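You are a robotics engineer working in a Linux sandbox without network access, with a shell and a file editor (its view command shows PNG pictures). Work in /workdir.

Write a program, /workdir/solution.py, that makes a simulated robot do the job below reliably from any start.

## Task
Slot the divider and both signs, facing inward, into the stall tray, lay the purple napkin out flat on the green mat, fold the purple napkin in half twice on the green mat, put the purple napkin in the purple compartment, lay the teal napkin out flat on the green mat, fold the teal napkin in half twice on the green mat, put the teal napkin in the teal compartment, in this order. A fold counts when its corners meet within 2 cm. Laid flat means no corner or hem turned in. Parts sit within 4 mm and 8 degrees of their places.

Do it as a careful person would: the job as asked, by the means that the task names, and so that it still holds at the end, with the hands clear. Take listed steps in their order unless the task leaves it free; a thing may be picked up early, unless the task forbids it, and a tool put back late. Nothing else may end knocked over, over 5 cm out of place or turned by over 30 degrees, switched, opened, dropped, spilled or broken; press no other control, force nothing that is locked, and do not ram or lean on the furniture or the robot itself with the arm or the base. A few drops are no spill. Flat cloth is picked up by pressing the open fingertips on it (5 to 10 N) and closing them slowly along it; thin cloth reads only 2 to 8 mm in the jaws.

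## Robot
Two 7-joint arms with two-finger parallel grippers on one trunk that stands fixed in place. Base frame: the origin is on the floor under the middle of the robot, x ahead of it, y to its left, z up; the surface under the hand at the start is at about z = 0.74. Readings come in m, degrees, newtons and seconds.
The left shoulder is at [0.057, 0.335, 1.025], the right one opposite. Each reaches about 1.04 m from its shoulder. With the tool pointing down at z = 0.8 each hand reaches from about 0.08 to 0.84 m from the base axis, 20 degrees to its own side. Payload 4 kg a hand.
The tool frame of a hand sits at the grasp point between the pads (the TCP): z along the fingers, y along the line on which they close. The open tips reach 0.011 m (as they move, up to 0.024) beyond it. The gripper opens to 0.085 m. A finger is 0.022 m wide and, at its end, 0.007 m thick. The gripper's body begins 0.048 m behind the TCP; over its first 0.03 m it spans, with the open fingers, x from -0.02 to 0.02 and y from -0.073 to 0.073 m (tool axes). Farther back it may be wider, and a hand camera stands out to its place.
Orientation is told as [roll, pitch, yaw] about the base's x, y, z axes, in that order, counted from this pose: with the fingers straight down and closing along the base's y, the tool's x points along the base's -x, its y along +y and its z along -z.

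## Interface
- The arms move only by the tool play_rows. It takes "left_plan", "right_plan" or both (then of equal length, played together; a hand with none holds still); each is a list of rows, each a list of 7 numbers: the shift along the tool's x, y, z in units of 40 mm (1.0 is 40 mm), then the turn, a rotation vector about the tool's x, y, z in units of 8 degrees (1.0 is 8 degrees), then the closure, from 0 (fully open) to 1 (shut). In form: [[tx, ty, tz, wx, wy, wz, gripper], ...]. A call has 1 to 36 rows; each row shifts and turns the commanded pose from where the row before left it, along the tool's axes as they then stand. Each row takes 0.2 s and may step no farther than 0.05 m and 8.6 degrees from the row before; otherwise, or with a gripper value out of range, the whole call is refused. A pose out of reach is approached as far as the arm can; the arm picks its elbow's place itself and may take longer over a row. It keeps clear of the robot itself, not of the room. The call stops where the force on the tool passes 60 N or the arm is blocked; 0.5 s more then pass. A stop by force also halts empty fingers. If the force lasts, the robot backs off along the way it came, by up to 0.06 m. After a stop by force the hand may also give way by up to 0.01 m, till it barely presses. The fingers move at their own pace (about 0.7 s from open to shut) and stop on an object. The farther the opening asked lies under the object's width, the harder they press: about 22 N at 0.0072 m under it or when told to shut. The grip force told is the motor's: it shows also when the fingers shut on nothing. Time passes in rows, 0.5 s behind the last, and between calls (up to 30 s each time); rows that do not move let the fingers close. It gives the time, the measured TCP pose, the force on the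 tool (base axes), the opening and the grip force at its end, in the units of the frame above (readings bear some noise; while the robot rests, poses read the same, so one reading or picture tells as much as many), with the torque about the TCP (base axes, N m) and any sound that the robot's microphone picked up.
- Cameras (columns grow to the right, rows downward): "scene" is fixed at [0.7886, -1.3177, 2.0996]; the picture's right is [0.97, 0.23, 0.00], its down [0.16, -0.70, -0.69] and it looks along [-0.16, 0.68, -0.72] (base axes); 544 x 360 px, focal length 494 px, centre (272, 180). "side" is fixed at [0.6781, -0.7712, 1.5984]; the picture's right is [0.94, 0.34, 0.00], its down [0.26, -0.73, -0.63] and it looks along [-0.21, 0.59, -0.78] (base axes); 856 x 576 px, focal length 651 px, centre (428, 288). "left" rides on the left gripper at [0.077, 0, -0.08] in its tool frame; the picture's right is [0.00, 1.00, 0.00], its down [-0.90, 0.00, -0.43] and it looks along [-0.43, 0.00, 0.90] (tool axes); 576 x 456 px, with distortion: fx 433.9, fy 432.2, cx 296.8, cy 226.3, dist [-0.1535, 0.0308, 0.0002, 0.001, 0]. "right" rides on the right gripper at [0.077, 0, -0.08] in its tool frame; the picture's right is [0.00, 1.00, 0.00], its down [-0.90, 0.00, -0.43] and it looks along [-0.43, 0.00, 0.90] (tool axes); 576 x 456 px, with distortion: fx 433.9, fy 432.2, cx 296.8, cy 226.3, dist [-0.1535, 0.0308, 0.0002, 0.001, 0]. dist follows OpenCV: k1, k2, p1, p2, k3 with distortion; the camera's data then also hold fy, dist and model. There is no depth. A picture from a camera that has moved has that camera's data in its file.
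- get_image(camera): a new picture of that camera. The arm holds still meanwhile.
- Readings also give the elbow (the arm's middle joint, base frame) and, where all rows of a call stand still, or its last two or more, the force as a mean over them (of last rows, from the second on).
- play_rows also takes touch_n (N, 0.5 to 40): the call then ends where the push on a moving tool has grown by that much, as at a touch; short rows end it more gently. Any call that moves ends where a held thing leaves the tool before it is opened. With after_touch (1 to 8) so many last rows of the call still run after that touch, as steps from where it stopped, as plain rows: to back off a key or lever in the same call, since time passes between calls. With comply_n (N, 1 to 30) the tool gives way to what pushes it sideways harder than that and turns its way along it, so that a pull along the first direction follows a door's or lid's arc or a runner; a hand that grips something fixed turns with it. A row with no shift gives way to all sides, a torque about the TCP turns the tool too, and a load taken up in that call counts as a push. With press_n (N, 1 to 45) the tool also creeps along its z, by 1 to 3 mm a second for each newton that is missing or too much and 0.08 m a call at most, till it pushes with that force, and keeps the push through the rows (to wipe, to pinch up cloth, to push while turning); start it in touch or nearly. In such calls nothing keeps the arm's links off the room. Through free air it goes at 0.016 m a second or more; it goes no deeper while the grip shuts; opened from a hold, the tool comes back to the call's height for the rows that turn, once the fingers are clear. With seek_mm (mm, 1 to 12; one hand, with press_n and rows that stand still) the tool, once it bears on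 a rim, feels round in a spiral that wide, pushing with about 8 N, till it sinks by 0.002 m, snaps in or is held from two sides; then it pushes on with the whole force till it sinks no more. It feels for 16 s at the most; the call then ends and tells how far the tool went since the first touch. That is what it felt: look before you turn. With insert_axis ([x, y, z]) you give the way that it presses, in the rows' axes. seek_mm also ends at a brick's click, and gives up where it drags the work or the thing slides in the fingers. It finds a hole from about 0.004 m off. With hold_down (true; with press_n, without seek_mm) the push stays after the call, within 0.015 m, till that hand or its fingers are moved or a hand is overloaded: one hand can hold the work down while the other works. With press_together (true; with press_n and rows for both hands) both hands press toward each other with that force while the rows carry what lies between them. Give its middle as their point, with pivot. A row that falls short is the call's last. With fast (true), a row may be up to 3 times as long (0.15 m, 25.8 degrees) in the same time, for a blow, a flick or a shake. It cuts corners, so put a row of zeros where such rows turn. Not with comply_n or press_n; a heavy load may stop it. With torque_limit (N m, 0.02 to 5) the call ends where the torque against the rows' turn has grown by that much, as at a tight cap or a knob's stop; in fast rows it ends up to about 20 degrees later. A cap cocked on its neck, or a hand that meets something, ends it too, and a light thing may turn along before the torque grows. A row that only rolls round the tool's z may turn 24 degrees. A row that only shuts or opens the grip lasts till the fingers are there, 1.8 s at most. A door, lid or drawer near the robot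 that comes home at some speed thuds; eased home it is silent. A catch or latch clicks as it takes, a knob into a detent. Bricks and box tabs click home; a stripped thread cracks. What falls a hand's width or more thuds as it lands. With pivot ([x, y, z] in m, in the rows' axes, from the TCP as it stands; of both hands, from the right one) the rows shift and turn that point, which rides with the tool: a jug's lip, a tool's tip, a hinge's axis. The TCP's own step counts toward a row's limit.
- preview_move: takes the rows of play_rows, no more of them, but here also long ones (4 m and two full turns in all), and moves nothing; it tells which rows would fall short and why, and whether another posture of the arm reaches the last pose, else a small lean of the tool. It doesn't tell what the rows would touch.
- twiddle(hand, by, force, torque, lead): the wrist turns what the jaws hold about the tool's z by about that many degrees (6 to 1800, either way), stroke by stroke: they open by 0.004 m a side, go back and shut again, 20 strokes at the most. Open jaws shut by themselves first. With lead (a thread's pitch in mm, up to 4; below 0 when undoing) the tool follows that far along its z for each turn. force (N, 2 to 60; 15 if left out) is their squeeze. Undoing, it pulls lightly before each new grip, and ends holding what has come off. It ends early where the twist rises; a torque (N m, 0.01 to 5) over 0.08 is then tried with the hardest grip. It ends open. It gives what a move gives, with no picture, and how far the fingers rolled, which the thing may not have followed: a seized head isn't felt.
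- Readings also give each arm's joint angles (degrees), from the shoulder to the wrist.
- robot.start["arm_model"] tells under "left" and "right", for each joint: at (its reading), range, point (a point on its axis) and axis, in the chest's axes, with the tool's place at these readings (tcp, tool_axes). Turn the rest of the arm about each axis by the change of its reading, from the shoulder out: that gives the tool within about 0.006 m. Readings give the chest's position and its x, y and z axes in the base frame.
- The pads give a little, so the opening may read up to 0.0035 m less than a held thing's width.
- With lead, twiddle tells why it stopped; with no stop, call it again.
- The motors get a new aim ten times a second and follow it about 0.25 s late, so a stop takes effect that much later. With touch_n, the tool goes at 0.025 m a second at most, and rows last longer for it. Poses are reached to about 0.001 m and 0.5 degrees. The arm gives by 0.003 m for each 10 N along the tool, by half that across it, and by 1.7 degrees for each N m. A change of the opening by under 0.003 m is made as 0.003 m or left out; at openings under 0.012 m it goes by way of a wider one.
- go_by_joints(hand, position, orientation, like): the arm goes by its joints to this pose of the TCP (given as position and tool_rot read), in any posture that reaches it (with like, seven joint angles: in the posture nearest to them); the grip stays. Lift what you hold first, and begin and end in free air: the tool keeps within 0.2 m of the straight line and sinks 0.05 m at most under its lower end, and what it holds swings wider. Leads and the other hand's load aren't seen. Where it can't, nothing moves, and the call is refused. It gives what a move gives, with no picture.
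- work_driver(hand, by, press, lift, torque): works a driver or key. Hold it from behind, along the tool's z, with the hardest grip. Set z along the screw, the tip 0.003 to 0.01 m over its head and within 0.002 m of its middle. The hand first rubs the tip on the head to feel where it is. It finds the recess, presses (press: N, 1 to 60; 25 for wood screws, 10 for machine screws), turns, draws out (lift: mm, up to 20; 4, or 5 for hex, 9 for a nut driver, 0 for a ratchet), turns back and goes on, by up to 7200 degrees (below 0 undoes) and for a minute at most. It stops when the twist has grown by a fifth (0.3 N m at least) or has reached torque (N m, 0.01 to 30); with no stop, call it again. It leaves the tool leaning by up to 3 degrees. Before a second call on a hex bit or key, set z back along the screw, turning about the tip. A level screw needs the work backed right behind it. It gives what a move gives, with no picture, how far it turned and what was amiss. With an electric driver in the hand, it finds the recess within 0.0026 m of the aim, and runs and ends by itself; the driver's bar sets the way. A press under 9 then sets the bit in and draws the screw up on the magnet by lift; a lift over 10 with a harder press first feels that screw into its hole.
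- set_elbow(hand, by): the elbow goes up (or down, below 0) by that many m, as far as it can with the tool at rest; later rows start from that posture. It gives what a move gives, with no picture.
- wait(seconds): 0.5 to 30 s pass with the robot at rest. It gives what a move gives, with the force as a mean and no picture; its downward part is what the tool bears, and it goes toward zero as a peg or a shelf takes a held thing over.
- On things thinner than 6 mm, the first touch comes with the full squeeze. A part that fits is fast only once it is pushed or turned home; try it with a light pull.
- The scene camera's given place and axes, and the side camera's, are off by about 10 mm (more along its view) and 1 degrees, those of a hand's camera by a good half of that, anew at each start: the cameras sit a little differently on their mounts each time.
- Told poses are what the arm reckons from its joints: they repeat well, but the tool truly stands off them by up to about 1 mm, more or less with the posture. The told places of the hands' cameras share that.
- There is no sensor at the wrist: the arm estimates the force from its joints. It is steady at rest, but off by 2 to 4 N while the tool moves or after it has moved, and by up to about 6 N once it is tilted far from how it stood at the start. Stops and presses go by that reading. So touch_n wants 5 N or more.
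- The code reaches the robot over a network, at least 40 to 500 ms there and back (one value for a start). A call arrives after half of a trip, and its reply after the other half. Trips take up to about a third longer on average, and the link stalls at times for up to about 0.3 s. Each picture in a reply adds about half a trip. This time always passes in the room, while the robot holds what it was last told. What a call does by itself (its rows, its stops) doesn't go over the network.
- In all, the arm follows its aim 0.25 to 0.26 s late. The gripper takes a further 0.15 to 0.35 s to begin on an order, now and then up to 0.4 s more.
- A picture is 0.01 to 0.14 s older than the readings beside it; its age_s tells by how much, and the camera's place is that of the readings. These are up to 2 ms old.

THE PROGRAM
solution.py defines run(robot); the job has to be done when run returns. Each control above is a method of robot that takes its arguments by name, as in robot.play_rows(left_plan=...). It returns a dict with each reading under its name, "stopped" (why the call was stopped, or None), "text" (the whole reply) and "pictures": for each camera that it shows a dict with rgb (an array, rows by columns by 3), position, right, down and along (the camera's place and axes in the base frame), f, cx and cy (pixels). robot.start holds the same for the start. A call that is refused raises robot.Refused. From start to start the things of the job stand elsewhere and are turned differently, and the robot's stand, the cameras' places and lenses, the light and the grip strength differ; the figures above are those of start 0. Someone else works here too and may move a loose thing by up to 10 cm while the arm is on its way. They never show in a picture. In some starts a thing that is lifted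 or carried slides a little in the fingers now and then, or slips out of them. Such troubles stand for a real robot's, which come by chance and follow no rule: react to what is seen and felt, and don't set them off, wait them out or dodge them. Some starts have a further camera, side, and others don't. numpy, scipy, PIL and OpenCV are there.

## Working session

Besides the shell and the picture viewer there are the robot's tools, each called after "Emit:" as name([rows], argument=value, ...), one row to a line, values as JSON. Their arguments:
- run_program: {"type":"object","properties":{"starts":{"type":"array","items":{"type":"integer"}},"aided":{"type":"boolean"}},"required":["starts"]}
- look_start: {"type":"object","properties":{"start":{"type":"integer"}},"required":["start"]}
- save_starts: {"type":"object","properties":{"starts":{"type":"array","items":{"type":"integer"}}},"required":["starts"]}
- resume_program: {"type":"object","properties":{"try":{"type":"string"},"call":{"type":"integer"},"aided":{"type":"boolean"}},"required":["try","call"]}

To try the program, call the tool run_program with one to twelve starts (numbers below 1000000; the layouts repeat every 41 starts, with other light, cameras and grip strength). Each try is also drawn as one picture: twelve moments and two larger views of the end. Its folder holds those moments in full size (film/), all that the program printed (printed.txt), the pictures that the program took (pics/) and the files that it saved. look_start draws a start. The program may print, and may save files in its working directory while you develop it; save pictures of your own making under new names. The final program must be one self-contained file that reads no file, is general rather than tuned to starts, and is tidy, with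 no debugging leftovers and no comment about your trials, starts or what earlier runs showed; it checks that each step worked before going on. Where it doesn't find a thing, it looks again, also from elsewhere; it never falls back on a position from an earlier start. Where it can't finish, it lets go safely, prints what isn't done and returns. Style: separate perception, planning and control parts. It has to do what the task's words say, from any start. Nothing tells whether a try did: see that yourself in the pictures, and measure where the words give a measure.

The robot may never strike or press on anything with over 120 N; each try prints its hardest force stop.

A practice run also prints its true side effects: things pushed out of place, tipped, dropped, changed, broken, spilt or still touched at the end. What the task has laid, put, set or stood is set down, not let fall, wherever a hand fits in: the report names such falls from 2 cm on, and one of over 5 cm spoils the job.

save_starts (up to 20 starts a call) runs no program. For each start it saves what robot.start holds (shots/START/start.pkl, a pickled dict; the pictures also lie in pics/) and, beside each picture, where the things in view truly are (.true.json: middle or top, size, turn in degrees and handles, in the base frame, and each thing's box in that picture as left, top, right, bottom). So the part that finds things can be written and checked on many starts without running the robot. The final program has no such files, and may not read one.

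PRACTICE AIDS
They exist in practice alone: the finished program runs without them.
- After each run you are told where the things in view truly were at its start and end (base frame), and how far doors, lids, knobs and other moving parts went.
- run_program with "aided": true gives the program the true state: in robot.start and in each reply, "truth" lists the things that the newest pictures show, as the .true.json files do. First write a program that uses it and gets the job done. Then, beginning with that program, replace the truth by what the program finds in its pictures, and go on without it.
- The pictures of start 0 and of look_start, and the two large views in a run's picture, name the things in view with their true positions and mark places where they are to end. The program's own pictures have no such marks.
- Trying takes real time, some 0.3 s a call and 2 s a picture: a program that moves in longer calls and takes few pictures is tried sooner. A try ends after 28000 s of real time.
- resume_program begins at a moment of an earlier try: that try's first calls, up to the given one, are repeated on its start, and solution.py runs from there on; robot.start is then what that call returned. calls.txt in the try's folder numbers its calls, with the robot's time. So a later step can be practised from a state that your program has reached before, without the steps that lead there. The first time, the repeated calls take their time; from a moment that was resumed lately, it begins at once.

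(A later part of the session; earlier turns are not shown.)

```bash
cd /workdir; cat src/c_plan.py
```

```text
# ======================================================================================
# Planning
# ======================================================================================

UPRIGHT = np.zeros(3)
SHOULDERS = {hand: np.array([0.06, 0.335 * SIDE[hand], 1.025]) for hand in HANDS}
WRIST_BEHIND_TCP = 0.31
WRIST_RANGE = (0.25, 0.72)
TRAVEL_HEIGHT = 0.87


def tool_axes(yaw, lean):
    return Rotation.from_rotvec(np.cross(Z, lean), degrees=True).as_matrix() @ turn_about_z(yaw) @ FINGERS_DOWN


@dataclass(frozen=True)
class Pose:
    """A hand's state. The wrist leans toward `lean`, by as many degrees as that vector is long."""
    point: np.ndarray
    yaw: float
    lean: np.ndarray
    opening: float

    @staticmethod
    def placing(in_tool, at, yaw, lean=UPRIGHT, opening=FULL_OPENING):
        """The pose that brings a point of the tool frame to a place."""
        return Pose(at - tool_axes(yaw, lean) @ in_tool, yaw, lean, opening)

    @staticmethod
    def tips_at(at, yaw, lean=UPRIGHT, opening=FULL_OPENING):
        return Pose.placing(tip_reach(opening) * Z, at, yaw, lean, opening)

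    @staticmethod
    def from_axes(point, axes, opening):
        up = -axes[:, 2]
        lean = up * [1, 1, 0] / max(np.hypot(*up[:2]), 1e-9) * np.degrees(np.arccos(min(up[2], 1.0)))
        turn = axes.T @ tool_axes(0.0, lean)
        return Pose(point, float(np.degrees(np.arctan2(turn[1, 0], turn[0, 0])) % 360), lean, opening)

    @property
    def axes(self):
        return tool_axes(self.yaw, self.lean)

    @property
    def tips(self):
        return self.point + self.axes[:, 2] * tip_reach(self.opening)

    def moved(self, shift):
        return replace(self, point=self.point + shift)

    def backed(self, distance):
        return self.moved(-distance * self.axes[:, 2])

    def raised_to(self, z):
        return self.moved(Z * max(0.0, z - self.point[2]))

    def opened(self, opening):
        return replace(self, opening=opening)

    def toward(self, other, share):
        return Pose(*(a + (b - a) * share for a, b in
                      ((self.point, other.point), (self.yaw, other.yaw), (self.lean, other.lean))), other.opening)


@dataclass(frozen=True)
class Drag:
    """Fingertips pressed on a flat thing, and where they take it."""
    start: Pose
    end: Pose


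def in_reach(hand, pose):
    stretch = np.linalg.norm(pose.point - WRIST_BEHIND_TCP * pose.axes[:, 2] - SHOULDERS[hand])
    return WRIST_RANGE[0] <= stretch <= WRIST_RANGE[1]


def rest_pose(hand, mat):
    """Out of the other hand's way and of the scene camera's view."""
    y = max(mat.y, 0.05) + 0.41 if hand == "left" else min(mat.y, 0.0) - 0.5
    return Pose(np.array([0.36, y, 1.05]), 270.0 if hand == "left" else 180.0, UPRIGHT, FULL_OPENING)


def elbow_up_posture(hand, pose, outward=0.0):
    """Rough joint angles that leave the wrist free to turn either way, with the elbow swung outward by that angle."""
    offset = pose.point - SHOULDERS[hand]
    bearing = np.degrees(np.arctan2(offset[1], offset[0]))
    return [-SIDE[hand] * bearing - 0.6 * outward, 15.0 + outward, -outward, 92.0, 0.6 * outward, 73.0,
            -SIDE[hand] * (pose.yaw - 180 - bearing) - 0.5 * outward]


def view_pose(hand, target, distance, yaw, opening=FULL_OPENING):
    """Puts the target in the middle of what the fingers leave free of the picture; None if out of reach."""
    spot = CAMERA_PLACE + distance * np.array([-0.31, 0.0, 0.95])
    homeward = (SHOULDERS[hand] - target) * [1, 1, 0]
    for angle in sorted(range(-16, 33, 4), key=abs):
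        pose = Pose.placing(spot, target, yaw, angle * unit(homeward), opening)
        if in_reach(hand, pose):
            return pose
    return None


def search_spots(near):
    """Places to look down on, which together cover the table's working area; the nearest first."""
    spots = [Place(x, y) for x in (0.42, 0.68) for y in np.arange(-0.5, 0.6, 0.25)]
    return sorted(spots, key=near.distance)


# ---- The divider and the signs -------------------------------------------------------

PART_YAW = {"left": 90.0, "right": 270.0}
PART_OPENING = 0.024
GRIP_DEPTH = 0.02
CARRY_HEIGHT = 0.83


@dataclass(frozen=True)
class Grip:
    """A hold on an upright part's upper edge. The wrist leans in the part's plane, toward its own y."""
    part: Part
    hand: str
    lean: float
    aside: float = 0.0
    slid: float = 0.0

    def in_tool(self, points):
        """Where points of the part, counted from its foot, lie in the tool frame."""
        tips = np.array([0.0, self.aside, self.part.size[2] - GRIP_DEPTH + self.slid])
        return tip_reach(0.0) * Z + (points - tips) @ tool_axes(PART_YAW[self.hand], self.lean * Y)

    def pose(self, place, foot, tilt=0.0, opening=0.0):
        """The pose for the part's foot at this point of the place's frame, its +y end lowered by `tilt`."""
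        return Pose.placing(self.in_tool(np.zeros(3)), place.at(*foot), place.yaw + PART_YAW[self.hand],
                            (self.lean + tilt) * place.axes[:, 1], opening)


def sighted_grip(grip):
    """A fresh grip, near enough to one end of the part for the hand's camera to see that end."""
    return Grip(grip.part, grip.hand, grip.lean, -SIDE[grip.hand] * max(0.0, grip.part.size[1] / 2 - 0.062))


def way_round_signs(grip, block, tray):
    """Where the divider's foot goes first, in the block's frame, so that it does not pass over the signs."""
    feet = [np.array([DIVIDER.stand[0], np.sign(block.to_own(tray.at())[1]) * y, CARRY_HEIGHT]) for y in (0.18, 0.12, 0.0)]
    return next((foot for foot in feet if in_reach(grip.hand, grip.pose(block, foot))), feet[-1])


def choose_grip(part, block, tray):
    """The most upright grip with which one hand reaches both the part's stand and its seat."""
    for angle in range(0, 45, 4):
        for hand in ("right", "left"):
            grip = Grip(part, hand, angle * SIDE[hand])
            ends = (grip.pose(block, part.stand), grip.pose(tray, part.seat))
            if all(in_reach(hand, pose.moved(0.06 * Z)) for pose in ends):
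                return grip
    raise Trouble(f"no hand reaches both the {part.name} and its seat")


# ---- A part that has fallen ----------------------------------------------------------

HAND_OVER_HEIGHT = 0.84
HAND_OVER_LEAN = 45.0


@dataclass(frozen=True)
class Catch:
    """A hold on a fallen part: the open hand as deep as it is to go, and the width that it is to close on."""
    hand: str
    pose: Pose
    width: float

    def is_like(self, other):
        return np.linalg.norm(self.pose.tips - other.pose.tips) < 0.02 and abs(self.pose.yaw - other.pose.yaw) < 30


@dataclass(frozen=True)
class Shove:
    """A straight stroke of the shut fingertips, either pressed on a fallen part or passing at a set height."""
    hand: str
    start: Pose
    end: Pose
    pressed: bool

    @staticmethod
    def between(start, end, pressed):
        """None where no hand reaches."""
        poses = [Pose.tips_at(spot, 180.0, opening=0.0) for spot in (start, end)]
        hand = next((hand for hand in ("right", "left") if all(in_reach(hand, pose) for pose in poses)), None)
        return hand and Shove(hand, *poses, pressed)


@dataclass(frozen=True)
class Body:
    """A box that stands on the table: the least and the greatest (x, y) in a place's frame, and its top."""
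    place: Place
    low: tuple
    high: tuple
    top: float

    def gap(self, points):
        """How far beside it the points lie; 0 for those over or in it."""
        own = self.place.to_own(points)[..., :2]
        return np.linalg.norm(own - np.clip(own, self.low, self.high), axis=-1)


def known_bodies(tray, block, parts):
    """The tray's floor and walls, the block, and the upright parts, each given as a place and its corners there."""
    (near, far, side), outer, half = TRAY_INSIDE, np.array(TRAY_SIZE) / 2, np.array(BLOCK_SIZE) / 2
    walls = ((-outer, (near, outer[1])), ((far, -outer[1]), outer), (-outer, (outer[0], -side)), ((-outer[0], side), outer))
    return ([Body(tray, -outer, outer, TRAY_FLOOR), Body(block, -half, half, BLOCK_TOP)]
            + [Body(tray, low, high, TRAY_RIM) for low, high in walls]
            + [Body(place, corners[0, :2], corners[-1, :2], corners[-1, 2]) for place, corners in parts])


def is_in_stand(board, part, block):
    x, y, _ = block.to_own(board.middle) - part.stand
    return abs(x) < 0.006 and abs(y) < 0.015 and abs(board.axes[:, 0] @ block.axes[:, 0]) > 0.95


def free_depth(pose, width, bodies, margin):
    """How far beyond this pose the hand can go along its fingers and still close to that width."""
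    tip, half = tip_reach(pose.opening), pose.opening / 2
    rims = [(0.011, y, tip) for y in np.linspace(width / 2 + margin + 0.001, half + FINGER_THICKNESS, 4)]
    rims += [(0.011, half + 0.012, tip - 0.02), (0.018, half + 0.028, tip - 0.04), (0.02, half + 0.032, -0.048), (0.02, 0.0, -0.048)]
    points = np.array([(x * i, y * j, z) for x, y, z in rims for i in (-1, -0.5, 0, 0.5, 1) for j in (-1, 1)])
    depths = np.arange(-0.04, 0.0125, 0.001)
    points = (points + depths[:, None, None] * Z) @ pose.axes.T + pose.point
    blocked = points[..., 2] < TABLE
    for body in bodies:
        blocked |= (body.gap(points) < margin) & (points[..., 2] < body.top)
    return depths[np.argmax(np.r_[blocked.any(axis=1)[1:], True])]


def holds_by_edges(part, board):
    """Ways to take a part between two edges: (spot, across, way in, span, drawback counted as depth lost)."""
    normal, along, up = board.axes.T
    normal, reach = normal * np.sign(normal[2]), part.flank[0][0] - FINGER_WIDTH / 2
    pairs = [(board.middle + y * along, up, part.size[2], 0.03 * abs(y))
             for y in np.linspace(-reach, reach, 2 * int(reach / 0.016) + 1)]
    if part.size[1] < FULL_OPENING:
        pairs.append((board.middle + 0.002 * up, along, part.size[1], -0.002))
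    for (spot, across, span, drawback), share in product(pairs, (0.0, 0.5, 1.0)):
        way = -unit(Z + share * (normal - Z))
        askew = abs(across @ way)
        if askew < 0.5 and way @ normal < -0.6 and way[2] < -0.75:
            yield (spot + way * askew * span / 2, across, way, span * np.sqrt(1 - askew ** 2),
                   drawback + 0.006 * askew + 0.002 * np.hypot(*way[:2]))


def holds_by_faces(part, board):
    """Ways to take a part that stands or leans by its upper edge, in the same form."""
    normal = board.axes[:, 0] * np.sign(board.axes[2, 0])
    if normal[2] > 0.72:
        return
    down = -unit(Z - normal[2] * normal)
    outline, level = part.outline @ board.axes.T, np.cross(normal, down)
    rim = np.linspace(outline, np.roll(outline, 1, axis=0), 40).reshape(-1, 3)
    for aside, share in product(np.linspace((rim @ level).min() + 0.005, (rim @ level).max() - 0.005, 11), (0.0, 0.5, 1.0)):
        way, top = unit(down - share * (Z + down)), (rim @ down)[np.abs(rim @ level - aside) < 0.005].min()
        if abs(way @ normal) < 0.5:
            yield (board.middle + aside * level + (top + 0.008) * down, normal, way, part.size[0],
                   0.003 * normal[2] + 0.004 * abs(way @ normal) + 0.03 * abs(aside))


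def plan_catches(part, board, bodies):
    """Unlike holds on a fallen part that leave the fingers room, the best first."""
    rated = []
    for spot, across, way, span, drawback in chain(holds_by_edges(part, board), holds_by_faces(part, board)):
        closing = unit(across - (across @ way) * way)
        for room in (0.012, 0.007):
            opening = min(span + 2 * room, FULL_OPENING)
            pose = Pose.from_axes(spot - tip_reach(opening) * way, np.c_[np.cross(closing, way), closing, way], opening)
            pose = replace(pose, yaw=(pose.yaw - 100) % 180 + 100)
            hand = next((hand for hand in ("right", "left") if in_reach(hand, pose.backed(0.06))), None)
            depths = np.array([free_depth(pose, span, bodies, margin) for margin in (0.001, 0.004)])
            if hand and depths[0] > -0.008:
                rated.append((np.minimum(depths, 0.005).mean() - drawback + 0.15 * room,
                              Catch(hand, pose.moved(min(depths[0] + 0.003, 0.01) * way), span)))
    catches = []
    for _, catch in sorted(rated, key=lambda pair: -pair[0]):
        if not any(map(catch.is_like, catches)):
            catches.append(catch)
    return catches


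def plan_slide(part, board, bodies, goal):
    """The stroke that best takes a part into the open and toward the goal; None if none gains anything."""
    face = board.middle + 0.8 * part.skin()[0] @ board.axes.T
    level = min(board.middle[2] + 0.001, BLOCK_TOP - 0.001)
    bodies = [body for body in bodies if body.top > max(level, TRAY_FLOOR)]
    lengths, best = np.arange(0.0, 0.3, 0.004), (-0.01, None)
    ways = [goal.axes @ turn_about_z(angle)[:, 0] for angle in range(0, 360, 15)]
    for way in ways + [unit((goal.at() - board.middle) * [1, 1, 0])]:
        shifts = lengths[:, None] * way
        room = np.array([body.gap(board.middle + shifts) for body in bodies])
        clear = np.array([body.gap(face + shifts[:, None]).min(axis=1) > 0 for body in bodies])
        stopped = (room < np.minimum(room[:, :1], 0.026) - 0.002) | (clear[:, :1] & ~clear)
        cost = (np.maximum(0.06 - room, 0).sum(axis=0) + 0.03 * lengths
                + 0.3 * np.linalg.norm((board.middle + shifts - goal.at())[:, :2], axis=1))
        end = np.argmin(np.where(np.cumsum(stopped.any(axis=0)), np.inf, cost))
        slide = Shove.between(board.middle, board.middle + shifts[end], pressed=True)
        if slide and cost[end] - cost[0] < best[0]:
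            best = (cost[end] - cost[0], slide)
    return best[1]


def plan_rakes(part, board, bodies):
    """Two strokes down a leaning part's slope: one takes it off what it overhangs, one lets its foot slip away."""
    normal = board.axes[:, 0] * np.sign(board.axes[2, 0])
    if normal[2] > 0.98:
        return []
    way, outline = unit(normal * [1, 1, 0]), board.middle + part.outline @ board.axes.T
    peak = outline[outline[:, 2] > outline[:, 2].max() - 0.004].mean(axis=0)
    line = np.linspace(peak - 0.02 * way, peak + 0.035 * way, 12)
    line[:, 2] = max([peak[2] - 0.015] + [body.top + 0.002 for body in bodies if body.gap(line).min() < 0.014])
    press = peak + 0.4 * (board.middle - peak)
    return [line[0, 2] < peak[2] and Shove.between(line[0], line[-1], pressed=False),
            normal[2] > 0.5 and Shove.between(press, press + 0.04 * way, pressed=True)]


def plan_remedies(part, board, bodies, goal):
    """What can be done about a fallen part, in the order in which it is to be tried."""
    catches, slide = plan_catches(part, board, bodies), plan_slide(part, board, bodies, goal)
    if board.middle[2] < TRAY_FLOOR + 0.005:
        return list(filter(None, [slide, *catches[:3]]))
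    slide = abs(board.axes[2, 0]) > 0.6 and slide
    return list(filter(None, [*catches[:1], *plan_rakes(part, board, bodies), slide, *catches[1:3]]))


def sorting_place(mat):
    """Where a fallen part is laid to be looked at, within reach of both hands."""
    return mat.shifted(0.0, -0.08)


def lies_ready(board, mat):
    """Whether a part lies flat on the mat, where the left hand can take it as it is."""
    x, y, _ = mat.to_own(board.middle)
    return abs(x) < 0.08 and abs(y) < 0.12 and abs(board.axes[2, 0]) > 0.7


def edge_hold(part, place):
    """The left hand's hold on a flat part, which leaves the middle of its upper edge free.

    Gives the pose, the width between the fingers, and the hand's yaw when that edge points to the right.
    """
    if part is DIVIDER:
        place = replace(place, yaw=(place.yaw - 150) % 180 + 150)
        spot, turn, width = place.at(0.0, -0.05), -90.0, part.size[2]
    else:
        spot, turn, width = place.at(0.002), 0.0, part.size[1]
    yaw = (place.yaw + turn + 30) % 360 - 30
    return Pose.tips_at(spot - 0.004 * Z, yaw, opening=min(width + 0.014, FULL_OPENING)), width, 270.0 + turn


def hand_over(grip, in_left, left_yaw, face_up, place):
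    """The poses of both hands at which the right one has this grip on a part whose middle the left holds `in_left`."""
    middle = place.at(z=HAND_OVER_HEIGHT)
    right_yaw = 180.0 if face_up or grip.part is DIVIDER else 360.0
    return (Pose.placing(in_left, middle, left_yaw, HAND_OVER_LEAN * Y, 0.0),
            Pose.placing(grip.in_tool(grip.part.middle), middle, right_yaw, (HAND_OVER_LEAN - 90) * Y, PART_OPENING))


# ---- The napkins ---------------------------------------------------------------------

DRAG_INSET = 0.01
DRAG_LEAN = 4.0
PINCH_SPREAD = 0.118
FIRST_PINCHES = (0.03, 0.056, 0.085)
CLOTH_RELEASE = 0.014
STOW_INSET = 0.058
STOW_DEPTH = 0.04


@dataclass(frozen=True)
class Pinch:
    """Open fingertips pressed on cloth, which close along it by `pace` in each row until `gap` is left.

    With `pin`, the hand follows so that the finger on that side stays where it is.
    """
    start: Pose
    force: float
    pace: float = FULL_OPENING
    gap: float = 0.0
    pin: tuple = (0.0, 0.0, 0.0)

    def closing(self, pressed):
        wide = self.start.opening
        openings = [wide] * 3 + list(np.arange(wide - self.pace, self.gap + 0.003, -self.pace)) + [self.gap] * 5
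        return [pressed.opened(now).moved(np.array(self.pin) * (wide - before) / 2)
                for before, now in zip(openings, openings[1:])]

    @property
    def end(self):
        return self.closing(self.start)[-1]


def fold_place(mat):
    """Where a napkin is laid out: on the mat, as near as may be to the middle between the shoulders."""
    return mat.shifted(-0.01, -np.clip(mat.y, -0.05, 0.06))


def next_drag(napkin, goal):
    """The next pull at the leading hem, first into the goal's lane and then along it; None once there."""
    x, y, _ = goal.to_own(napkin.at())
    if abs(x) < 0.014 and abs(y) < 0.02 and abs(napkin.yaw - goal.yaw) < 4:
        return None
    if abs(x) > max(0.014, min(0.045, 0.3 * abs(y))):
        lead, yaw = -np.sign(x) * X, 180.0
        end = goal.shifted(np.sign(x) * min(0.022, 0.1 * abs(y)), y)
    else:
        lead, yaw, end = (-Y if y > 0 else Y), 270.0, goal
    poses = (Pose.tips_at(place.at(*lead[:2] * (NAPKIN / 2 - DRAG_INSET)), place.yaw + yaw, -DRAG_LEAN * place.axes @ lead)
             for place in (napkin, end))
    return Drag(*poses)


def middle_pinches(packet):
    """Across a napkin folded once: a light tuck at its crease, which starts a ridge in both layers, and the hold."""
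    near, far = packet.span_x(0.0)
    tuck = packet.place.at(far - 0.018, np.mean(packet.span_y(far - 0.03, 0.008)) + 0.001)
    hold = packet.place.at(near + 0.063, np.mean(packet.span_y(near + 0.038)) + 0.001)
    yaw = packet.place.yaw + 180
    return (Pinch(Pose.tips_at(tuck, yaw, opening=0.03), 12, gap=0.016),
            Pinch(Pose.tips_at(hold, yaw + 0.6, opening=0.057), 15, pace=0.012))


def crease_pinch(packet):
    """One finger pins a napkin folded twice; the other pushes the second crease up against it."""
    x = packet.span_x(0.03)[0] + STOW_INSET
    opening = STOW_DEPTH + 0.008
    spot = packet.place.at(x, packet.span_y(x)[0] - 0.008 + opening / 2)
    return Pinch(Pose.tips_at(spot, packet.place.yaw + 180, opening=opening), 10, 0.006, pin=packet.place.axes[:, 1])


def corner_pinch(packet, floor, room=np.inf):
    """Nudges the loose corners together from both sides, within walls that far from the packet's frame."""
    corners = packet.corners() @ turn_about_z(45)
    middle = turn_about_z(45) @ (corners.min(axis=0) + corners.max(axis=0)) / 2 - 0.004 * OPEN_CORNER
    free = np.sqrt(2) * (room - max(-middle[0], middle[1])) - FINGER_WIDTH / 2 - FINGER_THICKNESS
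    for angle in range(0, 25, 2):
        spot = packet.place.at(*middle[:2], floor + FINGER_WIDTH / 2 * np.sin(np.radians(angle)))
        start = Pose.tips_at(spot, packet.place.yaw + 135, -angle * packet.place.axes @ OPEN_CORNER, min(0.06, 2 * free))
        if free > 0.012 and in_reach("right", start):
            return Pinch(start, 5, 0.008, 0.013)
    return None


def corner_pat(packet, pinch, floor):
    """Where the shut fingertips press down the tip that a corner pinch has raised."""
    x, y, _ = packet.corners()[0] - 0.009 * OPEN_CORNER
    return Pose.tips_at(packet.place.at(x, y, floor), pinch.start.yaw, pinch.start.lean, 0.0)


def fold_path(pinch, over, way, yaw, lean):
    """From a pinch on the middle line: lift till both halves hang, then lay them down by trailing their hems.

    Gives stages, each as poses and a step; the ramp begins above `over` and runs along `way`.
    """
    hanging = NAPKIN / 2 - pinch.start.opening / 2 + 0.006

    def pose(along, height, leaning=1.0, opening=0.0):
        return Pose.tips_at(over + along * way + height * Z, yaw, leaning * lean, opening)

    return [([pinch.end.raised_to(TABLE + hanging + 0.046)], 0.015),
            ([pose(0.0, hanging + 0.022)] * 3, 0.02),
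            ([pose(0.0, hanging + 0.008), pose(0.13, hanging - 0.04), pose(0.24, 0.008)], 0.012),
            ([pose(0.24, 0.008, opening=CLOTH_RELEASE), pose(0.265, 0.012, opening=CLOTH_RELEASE)], 0.007),
            ([pose(0.27, 0.04, 0.5, CLOTH_RELEASE), pose(0.265, 0.13, 0.0, CLOTH_RELEASE)], 0.03)]


def first_fold_paths(pinches, napkin, goal):
    way, across, _ = napkin.axes.T
    return {hand: fold_path(pinch, goal.at(-0.17) + SIDE[hand] * PINCH_SPREAD * across, way, pinch.start.yaw, 22 * way)
            for hand, pinch in pinches.items()}


def second_fold_path(pinch, mat):
    """The packet hangs askew from a single hand, which therefore turns and leans a little against that."""
    return fold_path(pinch, mat.at(0.03, 0.17), -mat.axes[:, 1], mat.yaw + 177.5, mat.axes @ [6.0, -42.0, 0.0])


def stow_path(pinch, tray, colour):
    """From a pinch by the second crease: lift, come in over the compartment's near wall and lay the packet down."""
    def pose(y, height, opening=0.0):
        spot = tray.at(COMPARTMENT_X[colour] + STOW_INSET - 0.055, y, TABLE + height)
        return Pose.tips_at(spot, tray.yaw + 172, tray.axes @ [5.0, -18.0, 0.0], opening)

    down = pose(-0.046, 0.014, CLOTH_RELEASE)
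    return [([pinch.end.raised_to(TABLE + 0.174)], 0.015),
            ([pose(0.14, 0.13)], 0.02),
            ([pose(0.07, 0.115), pose(0.02, 0.06), pose(-0.031, 0.04), pose(-0.046, 0.014)], 0.012),
            ([down, down.backed(0.045)], 0.007)]
```

```bash
cd /workdir; cat src/d_control.py; cat src/z_dev.py; cat build.sh
```

```text
# ======================================================================================
# Control
# ======================================================================================

ROWS_PER_CALL = 36
SHIFT_UNIT = 0.04
TURN_UNIT = 8.0
BUMP_FORCE = 25.0
EMPTY_WIDTH = 0.0008
LEAST_YAW = {"left": -30.0, "right": 30.0}


class FellShort(Trouble):
    """A hand has stopped short of its aim without running into anything."""


class Arms:
    """Moves the hands through poses and keeps the latest readings."""

    def __init__(self, robot):
        self.robot, self.readings = robot, robot.start
        self.openings = {hand: min(self.width(hand), FULL_OPENING) for hand in HANDS}

    def pose(self, hand):
        axes = Rotation.from_euler("xyz", self.readings[f"{hand}_tool_rot"], degrees=True).as_matrix() @ FINGERS_DOWN
        pose = Pose.from_axes(np.array(self.readings[f"{hand}_position"]), axes, self.openings[hand])
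        return replace(pose, yaw=(pose.yaw - LEAST_YAW[hand]) % 360 + LEAST_YAW[hand])

    def width(self, hand):
        return self.readings[f"{hand}_grip_width"]

    def force(self, hand):
        return float(np.linalg.norm(self.readings[f"{hand}_wrist_force"]))

    def holds(self, hand):
        return self.openings[hand] == 0.0 and self.width(hand) > EMPTY_WIDTH

    def reset_posture(self, hand, pose, outward=0.0):
        like = elbow_up_posture(hand, pose, outward)
        for _ in range(2):
            try:
                self.readings = self.robot.go_by_joints(
                    hand=hand, position=pose.point.tolist(), orientation=[0.0, 0.0, (pose.yaw + 180) % 360 - 180],
                    like=[float(angle) for angle in like])
            except self.robot.Refused:
                self.travel({hand: pose})
            if np.abs(np.array(self.readings[f"{hand}_joint angles"]) - like).max() < 45:
                return

    def move(self, paths, step=0.04, **options):
        """Take hands through their lists of poses, in step with each other. Tells whether a touch ended it."""
        hands = list(paths)
        steps = self._in_steps(paths, step)
        for _ in range(len(steps) // ROWS_PER_CALL + 4):
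            self._play(hands, steps[:ROWS_PER_CALL], options)
            played = min(len(steps), ROWS_PER_CALL)
            if self.readings["stopped"]:
                if "touch_n" in options or "seek_mm" in options:
                    return True
                if max(map(self.force, hands)) > BUMP_FORCE + options.get("press_n", 0):
                    raise Trouble("a hand has run into something")
                played = min(self._nearest_step(hands, steps[:played]) + 1, len(steps) - 1)
            if played == len(steps):
                break
            steps = self._in_steps(dict(zip(hands, zip(*steps[played:]))), step)
        for hand in hands:
            miss = self.pose(hand).point - paths[hand][-1].point
            if np.linalg.norm(miss[:2] if "press_n" in options else miss) > 0.015:
                raise FellShort(f"the {hand} hand does not get to where it is sent")
        return False

    def go(self, hand, *poses, **options):
        return self.move({hand: list(poses)}, **options)

    def travel(self, targets, height=TRAVEL_HEIGHT):
        """Go to poses by way of a height at which the fingers clear all that stands on the table."""
        paths = {}
        for hand, pose in targets.items():
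            paths[hand] = [self.pose(hand).raised_to(height), pose.raised_to(height), pose]
        self.move(paths)

    def stay(self, hands, rows=1, opening=None, **options):
        paths = {hand: [self.pose(hand).opened(self.openings[hand] if opening is None else opening)] * rows
                 for hand in hands}
        return self.move(paths, **options)

    def shift(self, hands, shift, **options):
        return self.move({hand: [self.pose(hand).moved(shift)] for hand in hands}, **options)

    def press_on_table(self, poses, force):
        """From a little above, set the fingertips down at these poses and press."""
        self.move({hand: [pose.moved(height * Z) for height in (0.03, 0.018, 0.008, 0.004)] for hand, pose in poses.items()})
        self.stay(poses, 5, press_n=force)

    def pinch(self, pinches):
        """Press the fingertips on cloth and close them along it."""
        force = max(pinch.force for pinch in pinches.values())
        self.press_on_table({hand: pinch.start for hand, pinch in pinches.items()}, force)
        self.move({hand: pinch.closing(self.pose(hand)) for hand, pinch in pinches.items()}, press_n=force)

    def pinch_up(self, pinches):
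        """Tells whether all hands still hold the cloth a little way up. If not, they put it back and leave it."""
        self.pinch(pinches)
        if all(map(self.holds, pinches)):
            self.shift(pinches, 0.03 * Z, step=0.015)
            if all(map(self.holds, pinches)):
                return True
            self.shift(pinches, -0.023 * Z, step=0.01)
        self.leave_cloth(pinches)
        return False

    def set_down(self, hand):
        """Lower what the hand holds until it touches, let go of it and back away."""
        self.shift([hand], (TABLE - self.pose(hand).tips[2]) * Z, step=0.005, touch_n=6)
        self.let_go(hand, 0.04)

    def shut(self, hand):
        self.stay([hand], opening=0.0)
        self.stay([hand], 2)

    def let_go(self, hand, room):
        """Open the fingers by this much and draw them back."""
        self.stay([hand], 1, opening=min(self.width(hand) + room, FULL_OPENING))
        self.stay([hand], 1)
        self.go(hand, self.pose(hand).backed(0.06), step=0.02)

    def leave_cloth(self, hands):
        """Take the fingertips off the cloth before they open, so that they do not draw it apart."""
        self.shift(hands, 0.003 * Z)
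        self.move({hand: [self.pose(hand).opened(0.016).moved(height * Z) for height in (0, 0.04)] for hand in hands},
                  step=0.012)

    def drag(self, hand, end, force):
        """Slide the pressed fingertips over the table to this pose."""
        here = self.pose(hand)
        self.go(hand, *[here] * 3, end.moved(Z * (here.point[2] - end.point[2])), step=0.012, press_n=force)

    def _in_steps(self, paths, step):
        steps, before = [], [self.pose(hand) for hand in paths]
        for poses in zip(*paths.values()):
            count = max(max(np.linalg.norm(b.point - a.point) / step,
                            (abs(b.yaw - a.yaw) + np.linalg.norm(b.lean - a.lean)) / TURN_UNIT)
                        for a, b in zip(before, poses))
            count = max(1, int(np.ceil(count - 0.01)))
            steps += [[a.toward(b, (i + 1) / count) for a, b in zip(before, poses)] for i in range(count)]
            before = poses
        return steps

    def _play(self, hands, steps, options):
        plans = {}
        for hand, poses in zip(hands, zip(*steps)):
            before, rows = self.pose(hand), []
            for pose in poses:
                shift = before.axes.T @ (pose.point - before.point) / SHIFT_UNIT
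                turn = Rotation.from_matrix(before.axes.T @ pose.axes).as_rotvec(degrees=True) / TURN_UNIT
                rows.append([float(v) for v in (*shift, *turn, 1 - pose.opening / FULL_OPENING)])
                before = pose
            plans[f"{hand}_plan"] = rows
        self.readings = self.robot.play_rows(**plans, **options)
        self.openings.update((hand, pose.opening) for hand, pose in zip(hands, steps[-1]))

    def _nearest_step(self, hands, steps):
        """Where in its steps a call was cut short."""
        gaps = [sum(np.linalg.norm(pose.point - self.pose(hand).point) + abs(pose.opening - self.width(hand))
                    + np.linalg.norm(pose.axes - self.pose(hand).axes) * 0.1
                    for hand, pose in zip(hands, poses)) for poses in steps]
        return int(np.argmin(gaps))


class Cameras:
    """Takes pictures and applies what has been learnt about each camera."""

    def __init__(self, robot):
        self.robot = robot
        self.fixed = [name for name in ("scene", "side") if name in robot.start["pictures"]]
        self.mounts, self.casts, self.loads = {}, {}, {}

    def picture(self, name):
        reply = self.robot.get_image(camera=name)
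        picture = Picture(reply["pictures"][name], self.mounts.get(name, np.zeros(6)), self.casts.get(name, np.zeros(3)),
                          reply[f"{name}_position"] if name in HANDS else None)
        if name in self.loads:
            picture.hide(picture.from_tool(self.loads[name]))
        return picture

# ---------------- development hook ----------------
import os, pickle, traceback, inspect, time
np.set_printoptions(suppress=True, precision=1, linewidth=200)
print=lambda *a:log('PRINT',*[str(x)[:110] for x in a])
class D: r=None; last={}; truth=[]; n=0; start=0; pic=None; tag=''; seen={}
Dropped=Trouble
def log(*a):
    with open('log.txt','a') as f: f.write('[%3.0f] '%D.last.get('clock',0)+' '.join(str(x) for x in a)+'\n')
class Proxy:
    def __init__(s,r): s.r=r; s.start=r.start; s.Refused=r.Refused; D.last=r.start; s.note(r.start)
    def note(s,o):
        if 'clock' in o: D.last=o
        if o.get('truth'):
            for t in o['truth']: D.seen[t['name']]=[]
            for t in o['truth']: D.seen[t['name']].append(t)
    def __getattr__(s,k):
        def f(**kw):
            o=getattr(s.r,k)(**kw); s.note(o); D.n+=1
            if k=='get_image':
                c=kw['camera']; who=[fr.function for fr in inspect.stack(0)[2:7]]; who=[w for w in who if w not in('w','f','g','locate','look','<genexpr>','<listcomp>')][0].strip('_')
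                D.pic='%03d_%s_%s'%(D.n,c[0:2],who); d=dict(o['pictures'][c])
                pickle.dump((d,o.get('truth'),{x:D.last[x] for x in D.last if x not in('pictures','truth','text','arm_model')},D.bench.cameras.mounts.get(c),D.bench.cameras.casts.get(c),D.tag),open(D.pic+'.pkl','wb')); cv2.imwrite(D.pic+'.png',d['rgb'][...,::-1])
            elif o['stopped'] and 'changed by' not in o['stopped']: log('   stop',D.n,o['stopped'][:70])
            if 'out of reach' in o['text']: log('   REACH',D.n,[fr.function for fr in inspect.stack(0)[3:5]],o['text'][max(0,o['text'].find('out of reach')-60):][:200].replace('\n',' '))
            return o
        return f
def true(name,near=None):
    t=D.seen.get(name)
    if t: return t[0] if near is None else min(t,key=lambda t:np.linalg.norm(np.array(t['centre'][:2])-near[:2]))
def true_place(name):
    if name=='block':
        sg=[t for t in D.seen.get('stall sign',[]) if abs(t['foot_top_z'][0]-0.746)<0.002 and t['tilt']<5]
        if not sg: return None
        t=max(sg,key=lambda t:t['centre'][1]); return Place(*t['centre'][:2],t['yaw']+90).shifted(0.022,-0.048)
    t=true(name)
    if not t: return None
    if 'napkin' in name:
        k=np.array(t['own_corners'])[:,:2]; d=k[3]-k[0]+k[2]-k[1]; return Place(*k.mean(0),np.degrees(np.arctan2(d[1],d[0])))
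    return Place(*t.get('centre',t.get('top'))[:2],(t['yaw']+180)%180-90)
def perr(p,t): return None if p is None else 'n/a' if t is None else np.array([(p.x-t.x)*1000,(p.y-t.y)*1000,p.yaw-t.yaw])
def wrap(name,after,cls=None):
    g=getattr(cls,name) if cls else globals()[name]
    def w(*a,**k):
        r=g(*a,**k); o=after(r,*a,**k); return r if o is None else o[0]
    setattr(cls,name,w) if cls else globals().__setitem__(name,w)
def watch(fn,name,tol,quiet):
    def after(r,*a,**k):
        n=name or (k.get('colour') or [x for x in a if isinstance(x,str)][0])+' napkin'; t=true_place(n); e=perr(r,t)
        bad=r is None or (t is not None and np.hypot(*e[:2])>tol)
        if bad or not quiet: log('  ',fn,D.pic[:6],e,'BAD' if bad else '')
        if bad and HELP and t is not None and not quiet: return (t,)
    wrap(fn,after)
def corners(c):
    t=true(c+' napkin')
    if not t: return ''
    k=np.array(t['own_corners']); Dm=np.linalg.norm(k[:,None]-k[None],axis=2)*1000; d=np.sort(Dm[np.triu_indices(4,1)])
    return ' '.join('(%d,%d,%d)'%(*((p[:2]-k[:,:2].mean(0))*1000),p[2]*1000-740) for p in k)+' top %d open %.2f'%(t['top_z']*1000-740,t['lies_open'])+' GAP %d'%(d[-1] if d[-1]<200 else d[1])
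def hooks():
    watch('find_mat','green mat',60,1); watch('find_tray','stall tray',50,1); watch('find_block','block',50,1); watch('find_napkin',None,50,1)
    watch('fit_tray','stall tray',3,0); watch('fit_block','block',3,0); watch('fit_napkin',None,6,0)
    wrap('calibrate',lambda r,*a:log('cal',r and (r[0][:3]*1000,np.degrees(r[0][3:]),perr(r[1],true_place('green mat')))))
    for fn in('sign_offset','divider_rise',):
        wrap(fn,lambda r,*a,fn=fn:(log('  ',fn,D.pic[:6],None if r is None else np.round(r*1000,1)),None)[1])
    for fn in('still_there','packet_unmoved','lies_flat'):
        wrap(fn,lambda r,*a,fn=fn:None if r else log('  ',fn,D.pic[:6],'NO'))
    wrap('midline_point',lambda r,p,c,n,y:log('   mid',true_place(c+' napkin') and np.round(true_place(c+' napkin').to_own(r)[0]*1000,1)))
    wrap('_lower',lambda r,s,g,foot,*a,**k:log('   lower to %.0f short %.1f'%(foot[2]*1000,r*1000),D.last[g.hand+'_wrist_force']),Fitter)
    def held(r,s,g,foot,*a):
        t=true('plywood divider' if g.part is DIVIDER else 'stall sign',s.arms.pose(g.hand).point); T=true_place('stall tray')
        if t and T: log('   over',g.hand,g.lean,(T.to_own(np.array(t['centre']))-foot-Z*g.part.size[2]/2)*1000,'tilt',t['tilt'])
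    wrap('_hover',held,Fitter)
    def seat(r,s,part):
        T=true_place('stall tray'); t=true('plywood divider' if part is DIVIDER else 'stall sign',s.bench.tray.at(*part.seat))
        if t and T: log('SEAT',part.name,(T.to_own(np.array(t['centre']))-part.seat-Z*part.size[2]/2)*1000,t['yaw'],t['tilt'])
    wrap('fit',seat,Fitter)
    def tp(part,near):
        return true('plywood divider' if part is DIVIDER else 'stall sign',near)
    def brief(t): return t and (np.array(t['centre'])*1000,'yaw',t['yaw'],'tilt',t['tilt'],t['foot_top_z'])
    wrap('part_on_mat',lambda r,p,part,a:log('   on mat',D.pic[:3],r and (np.array([r[0].x*1000,r[0].y*1000,r[0].yaw]),r[1]),brief(tp(part,(r[0] if r else a).at()))))
    wrap('_close_on',lambda r,s,h,pose,w:log('   close',h,r,'w %.1f of %.1f'%(s.arms.width(h)*1000,w*1000),'lean',pose.lean,'tips z %.1f'%(s.arms.pose(h).tips[2]*1000-740)),Salvage)
    def found(r,s):
        ts=[t for t in D.seen.get('plywood divider' if s.part is DIVIDER else 'stall sign',[])]
        log('  FOUND',D.pic[:3],r and (r.middle*1000,'n',r.axes[:,0].round(2).tolist()),[brief(t) for t in ts if t['tilt']>3])
    wrap('find_fallen',lambda r,c,part:found(r,type('S',(),{'part':part})))
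    def eo(r,p,part,place,side):
        t=tp(part,place.at()); log('   end_offset',D.pic[:3],'%.1f'%(r*1000),t and (place.to_own(np.array(t['centre']))-part.middle-TABLE*Z)*1000,t and t['tilt'])
    wrap('end_offset',eo)
    wrap('_next_remedy',lambda r,s,b:log('   remedy',s.tried,r.hand,*(('catch',round(r.width*1000),round(r.pose.opening*1000),round(r.pose.yaw),round(r.pose.tips[2]*1000-740)) if isinstance(r,Catch) else ('shove',r.pressed,r.start.tips*1000,(r.end.tips-r.start.tips)[:2]*1000))),Salvage)
    def fs(s,m): Exception.__init__(s,m); log('   SHORT',D.n,[fr.function for fr in inspect.stack(0)[2:6]],D.last['stopped'])
    FellShort.__init__=fs
    wrap('pinch',lambda r,s,h:log('   pinch',[s.width(x) for x in h]) if list(h.values())[0].gap==0 else log('   nudge %.0f z%.1f'%(list(h.values())[0].start.opening*1000,s.pose('right').tips[2]*1000-740)),Arms)
    for fn in('_look_on_mat','_look_in_tray'):
        wrap(fn,lambda r,s,*a,fn=fn:log('  LOOK',fn[9:],D.pic[:3],corners(s.colour),'seen %.0f'%(s.packet.corner_spread()*1000)),Folder)
    for fn in('lay_out','fold_once','fold_twice','put_away'):
        def make(fn):
            g=getattr(Folder,fn)
            def w(s):
                D.tag=s.colour+' '+fn
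                try: g(s)
                finally: log(fn.upper(),s.colour,getattr(s,'v',''))
            setattr(Folder,fn,w)
        make(fn)
    wrap('__init__',lambda r,s,robot:setattr(D,'bench',s),Bench)
_run=run
def run(robot):
    hooks(); t=time.time(); D.start=int(os.getcwd().split('start')[-1].split('_')[0])
    try: variant(robot); _run(Proxy(robot))
    except Exception: log(traceback.format_exc()[-900:])
    log('END real %.0f'%(time.time()-t))
cd /workdir; cat src/[a-e]_*.py > solution.py
[ "$1" = dev ] && cat src/z_dev.py ${2:-var.py} >> solution.py
python -m pyflakes solution.py 2>/dev/null; python -c "import solution"
```

```bash
cd /workdir; sed -n 1,290p src/e_job.py
```

```text
# ======================================================================================
# The job
# ======================================================================================

WORK_AREA = Place(0.5, 0.05)
WORK_SPAN = (1.0, 1.7)
ATTEMPTS = 16


class Bench:
    """The robot at the table, with what it last saw of the things on it."""

    def __init__(self, robot):
        self.arms, self.cameras = Arms(robot), Cameras(robot)
        self.mat, self.tray, self.block = WORK_AREA, None, None
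        self.seated = []

    def set_up(self):
        self.mat = find_mat(self.cameras.picture("scene"), WORK_AREA, WORK_SPAN) or WORK_AREA
        for hand in sorted(HANDS, key=lambda h: -SIDE[h] * self.arms.pose(h).point[1]):
            self.arms.reset_posture(hand, rest_pose(hand, self.mat))
        for hand in HANDS:
            self._calibrate(hand)
        self.rest(*HANDS)
        for name in self.cameras.fixed:
            self.cameras.casts[name] = colour_cast(self.cameras.picture(name), self.mat)

    def _calibrate(self, hand):
        for _ in range(2):
            self.mat, _ = self.locate("mat", hand, self.mat, find_mat, lambda _, rough: rough, 180.0, 0.48)
            middle, pictures = self.mat.at(0.0, 0.04 * SIDE[hand], 1.0), []
            poses = [Pose(middle, yaw, UPRIGHT, FULL_OPENING) for yaw in (270.0, 180.0, 90.0)]
            for pose in poses + [Pose(self.mat.at(0.0, -0.06, 0.86), 90.0, UPRIGHT, FULL_OPENING)]:
                self.arms.go(hand, pose, pose)
                pictures.append(self.cameras.picture(hand))
            found = calibrate(pictures[:-1], pictures[-1], self.mat, self.arms.width(hand))
            if found:
                self.cameras.mounts[hand], self.mat = found
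                self.cameras.casts[hand] = colour_cast(pictures[1], self.mat)
                return
        raise Trouble(f"the {hand} camera's pictures of the mat do not agree")

    def rest(self, *hands):
        for hand in hands:
            pose = rest_pose(hand, self.mat).opened(0.0 if self.arms.holds(hand) else FULL_OPENING)
            if np.linalg.norm(self.arms.pose(hand).point - pose.point) > 0.05:
                self.arms.travel({hand: pose})

    def free_hands(self):
        """Set down whatever is held, and take shut fingers up and away before they open."""
        self.cameras.loads.clear()
        for hand in HANDS:
            if self.arms.holds(hand):
                self.arms.set_down(hand)
            elif self.arms.openings[hand] == 0.0:
                self.arms.go(hand, self.arms.pose(hand).backed(0.04))

    def regroup(self):
        """After a mishap: empty the hands and take both arms back to rest in their usual posture."""
        self.free_hands()
        for hand in HANDS:
            with suppress(FellShort):
                self.arms.go(hand, self.arms.pose(hand).raised_to(0.93))
        for hand in HANDS:
            self.arms.reset_posture(hand, rest_pose(hand, self.mat))

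    def look(self, hand, target, yaw, distance):
        """A picture from above the target, with the other hand out of the way; None if out of reach."""
        pose = view_pose(hand, target, distance, yaw, 0.0 if self.arms.holds(hand) else FULL_OPENING)
        if pose is None:
            return None
        self.rest(*(other for other in HANDS if other != hand))
        try:
            self.arms.travel({hand: pose})
        except FellShort:
            return None
        return self.cameras.picture(hand)

    def locate(self, name, hand, guess, find, fit, yaw, distance, aside=0.0):
        """A thing's exact place and a picture of it. Follows it if it has been moved, and searches if it is lost."""
        for lead in self._leads(guess, find):
            for attempt in range(3):
                picture = self.look(hand, lead.at(aside), lead.yaw + yaw, distance + 0.02 * attempt)
                rough = picture and find(picture, lead, (0.7, 0.7))
                if not rough:
                    break
                place = rough.distance(lead) < 0.03 and fit(picture, rough)
                if place:
                    return place, picture
                lead = rough
        raise Trouble(f"the {name} is not to be found")

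    def _leads(self, guess, find):
        """Rough places: the last known one, then what the fixed cameras show, then what the hands see from high up."""
        if guess:
            yield guess
        for name in self.cameras.fixed:
            yield from filter(None, [find(self.cameras.picture(name), WORK_AREA, WORK_SPAN)])
        for spot in search_spots(guess or self.mat):
            hand = "left" if spot.y > 0.1 else "right"
            picture = self.look(hand, spot.at(), 180.0, 0.5)
            yield from filter(None, [picture and find(picture, spot, (0.9, 0.9))])

    def locate_tray(self, hand):
        fit = partial(fit_tray, divided=DIVIDER in self.seated)
        self.tray, picture = self.locate("tray", hand, self.tray, find_tray, fit, PART_YAW[hand], 0.34, aside=0.08)
        return picture

    def locate_block(self, hand):
        self.block, _ = self.locate("block of parts", hand, self.block, find_block, fit_block, PART_YAW[hand], 0.33)


class Fitter:
    """Takes the divider and the signs from the block to their seats in the tray."""

    def __init__(self, bench):
        self.bench, self.arms, self.cameras = bench, bench.arms, bench.cameras

    def fit(self, part):
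        bench = self.bench
        if bench.block is None:
            bench.locate_tray("right")
            bench.locate_block("right")
        salvage = Salvage(bench, part)
        for attempt in range(ATTEMPTS):
            try:
                fallen = attempt and salvage.find()
                self._insert(salvage.fetch(fallen) if fallen else self._take(part), in_doubt=attempt > 0)
            except Trouble as mishap:
                print(f"Trying again: {mishap}.")
                bench.regroup()
            if self._seated(part):
                return
        raise Trouble(f"the {part.name} does not come to sit in its slot")

    def _insert(self, grip, in_doubt):
        """With `in_doubt`, the part may not sit in the fingers as the grip says."""
        play = 0.002
        for attempt in range(4):
            if attempt or (in_doubt and grip.part is DIVIDER):
                grip, play = self._true_up(grip), 0.004
            self.cameras.loads[grip.hand] = grip.in_tool(grip.part.corners)
            if self._slot_divider(grip, play) if grip.part is DIVIDER else self._slot_sign(grip):
                self.cameras.loads.clear()
                return self.arms.let_go(grip.hand, 0.017)
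            self.arms.shift([grip.hand], 0.04 * Z, step=0.01)
            self._check_held(grip)
            self.bench.locate_tray(grip.hand)
        raise Trouble(f"the {grip.part.name} does not go into its slot")

    def _true_up(self, grip):
        """Stand the part on the mat, which sets it straight, grip it afresh and see how far along it the hold is."""
        arms, hand, place, foot = self.arms, grip.hand, sorting_place(self.bench.mat), TABLE * Z
        self._carry(grip, place, foot + 0.035 * Z)
        arms.go(hand, grip.pose(place, foot - 0.004 * Z), step=0.004, touch_n=8)
        self._check_held(grip)
        self.cameras.loads.clear()
        grip = sighted_grip(grip)
        arms.stay([hand], opening=0.014)
        arms.go(hand, *[grip.pose(place, foot, opening=0.014)] * 2, step=0.006)
        arms.shut(hand)
        self._check_held(grip)
        offset = end_offset(self.cameras.picture(hand), grip.part, place, -SIDE[hand])
        return replace(grip, aside=grip.aside - offset)

    def _take(self, part):
        bench, arms = self.bench, self.arms
        for _ in range(4):
            hand = choose_grip(part, bench.block, bench.tray).hand
            bench.locate_tray(hand)
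            bench.locate_block(hand)
            grip = choose_grip(part, bench.block, bench.tray)
            if grip.hand != hand:
                continue
            pose = grip.pose(bench.block, part.stand, opening=PART_OPENING)
            arms.travel({hand: pose.moved(0.05 * Z)})
            picture = self.cameras.picture(hand)
            if not still_there(picture, block_marks(picture, bench.block), bench.block):
                continue
            arms.go(hand, pose.moved(0.028 * Z))
            if not arms.go(hand, pose, step=0.005, touch_n=10):
                arms.go(hand, pose)
                arms.shut(hand)
                if arms.holds(hand) and arms.width(hand) < part.size[0] + 0.003:
                    arms.shift([hand], 0.02 * Z, step=0.007)
                    if part is DIVIDER:
                        self._carry(grip, bench.block, way_round_signs(grip, bench.block, bench.tray))
                    return grip
                arms.stay([hand], opening=PART_OPENING)
            arms.shift([hand], 0.05 * Z, step=0.015)
        raise Trouble(f"the {part.name} cannot be gripped")

    def _carry(self, grip, place, foot, tilt=0.0):
        pose = grip.pose(place, foot, tilt)
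        self.arms.travel({grip.hand: pose}, height=grip.pose(place, (0.0, 0.0, CARRY_HEIGHT)).point[2])
        self.arms.go(grip.hand, pose)
        self._check_held(grip)

    def _hover(self, grip, foot, tilt=0.0):
        """Bring the part's foot to this point over the tray; tells whether the tray is still there."""
        tray = self.bench.tray
        self._carry(grip, tray, foot, tilt)
        picture = self.cameras.picture(grip.hand)
        return still_there(picture, felt_marks(picture, tray, DIVIDER in self.bench.seated), tray)

    def _check_held(self, grip):
        if not self.arms.holds(grip.hand):
            raise Trouble(f"the {grip.part.name} has slipped out of the fingers")

    def _lower(self, grip, foot, tilt=0.0, force=8):
        """Go down by feel; gives how far short of that foot point the part has stopped."""
        pose = grip.pose(self.bench.tray, foot, tilt)
        self._check_held(grip)
        self.arms.go(grip.hand, pose, step=0.004, touch_n=force)
        self._check_held(grip)
        return self.arms.pose(grip.hand).point[2] - pose.point[2]

    def _slot_divider(self, grip, play):
        """Tilted, one lower corner goes into its channel, `play` short of the wall, and up to it; then the other."""
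        x, tilt, tray = DIVIDER.seat[0], 3.5, self.bench.tray
        if not self._hover(grip, (x, -play, TRAY_RIM + 0.025), tilt):
            return False
        short = self._lower(grip, (x, -play, TRAY_RIM - 0.002), tilt)
        if short > 0.001:
            grip = replace(grip, slid=short + 0.003)
        self.arms.go(grip.hand, *(grip.pose(tray, (x, y, TRAY_RIM - 0.002), tilt) for y in (-play, play)), step=0.004)
        if self._lower(grip, (x, play, TRAY_RIM - 0.011), tilt, force=10) > 0.003:
            return False
        self.arms.go(grip.hand, grip.pose(tray, (x, play - 0.001, TRAY_RIM - 0.012)), step=0.004)
        return self._lower(grip, (x, play - 0.0015, TRAY_FLOOR - 0.01), force=12) < 0.017

    def _slot_sign(self, grip):
        """A touch on the rail tells how deep the sign hangs in the fingers. A foot that misses its slot feels for it."""
        (x, y, z), beside = grip.part.seat, grip.part.seat[0] - 0.008
        if not self._hover(grip, (beside, y, TRAY_RIM + 0.022)):
            return False
        grip = replace(grip, slid=self._lower(grip, (beside, y, TRAY_RIM - 0.01)) - 0.01)
        self.arms.go(grip.hand, *(grip.pose(self.bench.tray, (at, y, TRAY_RIM + 0.005)) for at in (beside, x, x)), step=0.004)
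        if self._lower(grip, (x, y, z - 0.006)) < 0.014:
            return True
        before = self.arms.pose(grip.hand)
        self.arms.stay([grip.hand], 2, press_n=10, seek_mm=4, insert_axis=(before.axes.T @ -Z).tolist())
        self._check_held(grip)
        return before.point[2] - self.arms.pose(grip.hand).point[2] > 0.007

    def _seated(self, part):
        bench = self.bench
        bench.seated.append(part)
        if any(is_seated(bench.locate_tray("right"), part, bench.tray) for _ in range(2)):
            return True
        bench.seated.remove(part)
        return False


class Salvage:
    """Gets a part back into the right hand after a fall. Made before the part is taken, it keeps how the table looked."""

    def __init__(self, bench, part):
        self.bench, self.arms, self.part = bench, bench.arms, part
        self.area = Place((bench.tray.x + bench.block.x) / 2, (bench.tray.y + bench.block.y) / 2)
        self.before = self._survey((bench.block, part.corners + part.stand))
        self.board, self.tried = None, 0

    def _other_parts(self):
        bench = self.bench
        return ([(bench.tray, part.corners + part.seat) for part in bench.seated]
                + [(bench.block, part.corners + part.stand) for part in PARTS[PARTS.index(self.part) + 1:]])

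    def _survey(self, *hidden):
        pictures = [self.bench.look("right", self.area.at(), yaw, 0.48) for yaw in (50.0, 135.0, 225.0, 310.0)]
        for picture, (place, corners) in product(filter(None, pictures), hidden):
            picture.hide(place.to_base(np.maximum(corners, [-1.0, -1.0, BLOCK_TOP])), margin=2)
        return pictures

    def find(self):
        """Where the part lies; None if it is still in its stand or does not show."""
        block, pairs = self.bench.block, zip(self.before, self._survey(*self._other_parts()))
        board = find_fallen([Change(old, new, self.area, block) for old, new in pairs if old and new], self.part)
        return None if board is None or is_in_stand(board, self.part, block) else board

    def fetch(self, board):
        """Get the part on the mat, where it can be made out exactly; from there the left hand passes it to the right."""
        bench, place = self.bench, Place(*board.middle[:2])
        if not lies_ready(board, bench.mat):
            place, remedy = sorting_place(bench.mat), self._next_remedy(board)
            bench.rest(*(hand for hand in HANDS if hand != remedy.hand))
            if isinstance(remedy, Catch):
                self._catch(remedy)
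                self._lay_flat(remedy, board, place)
```

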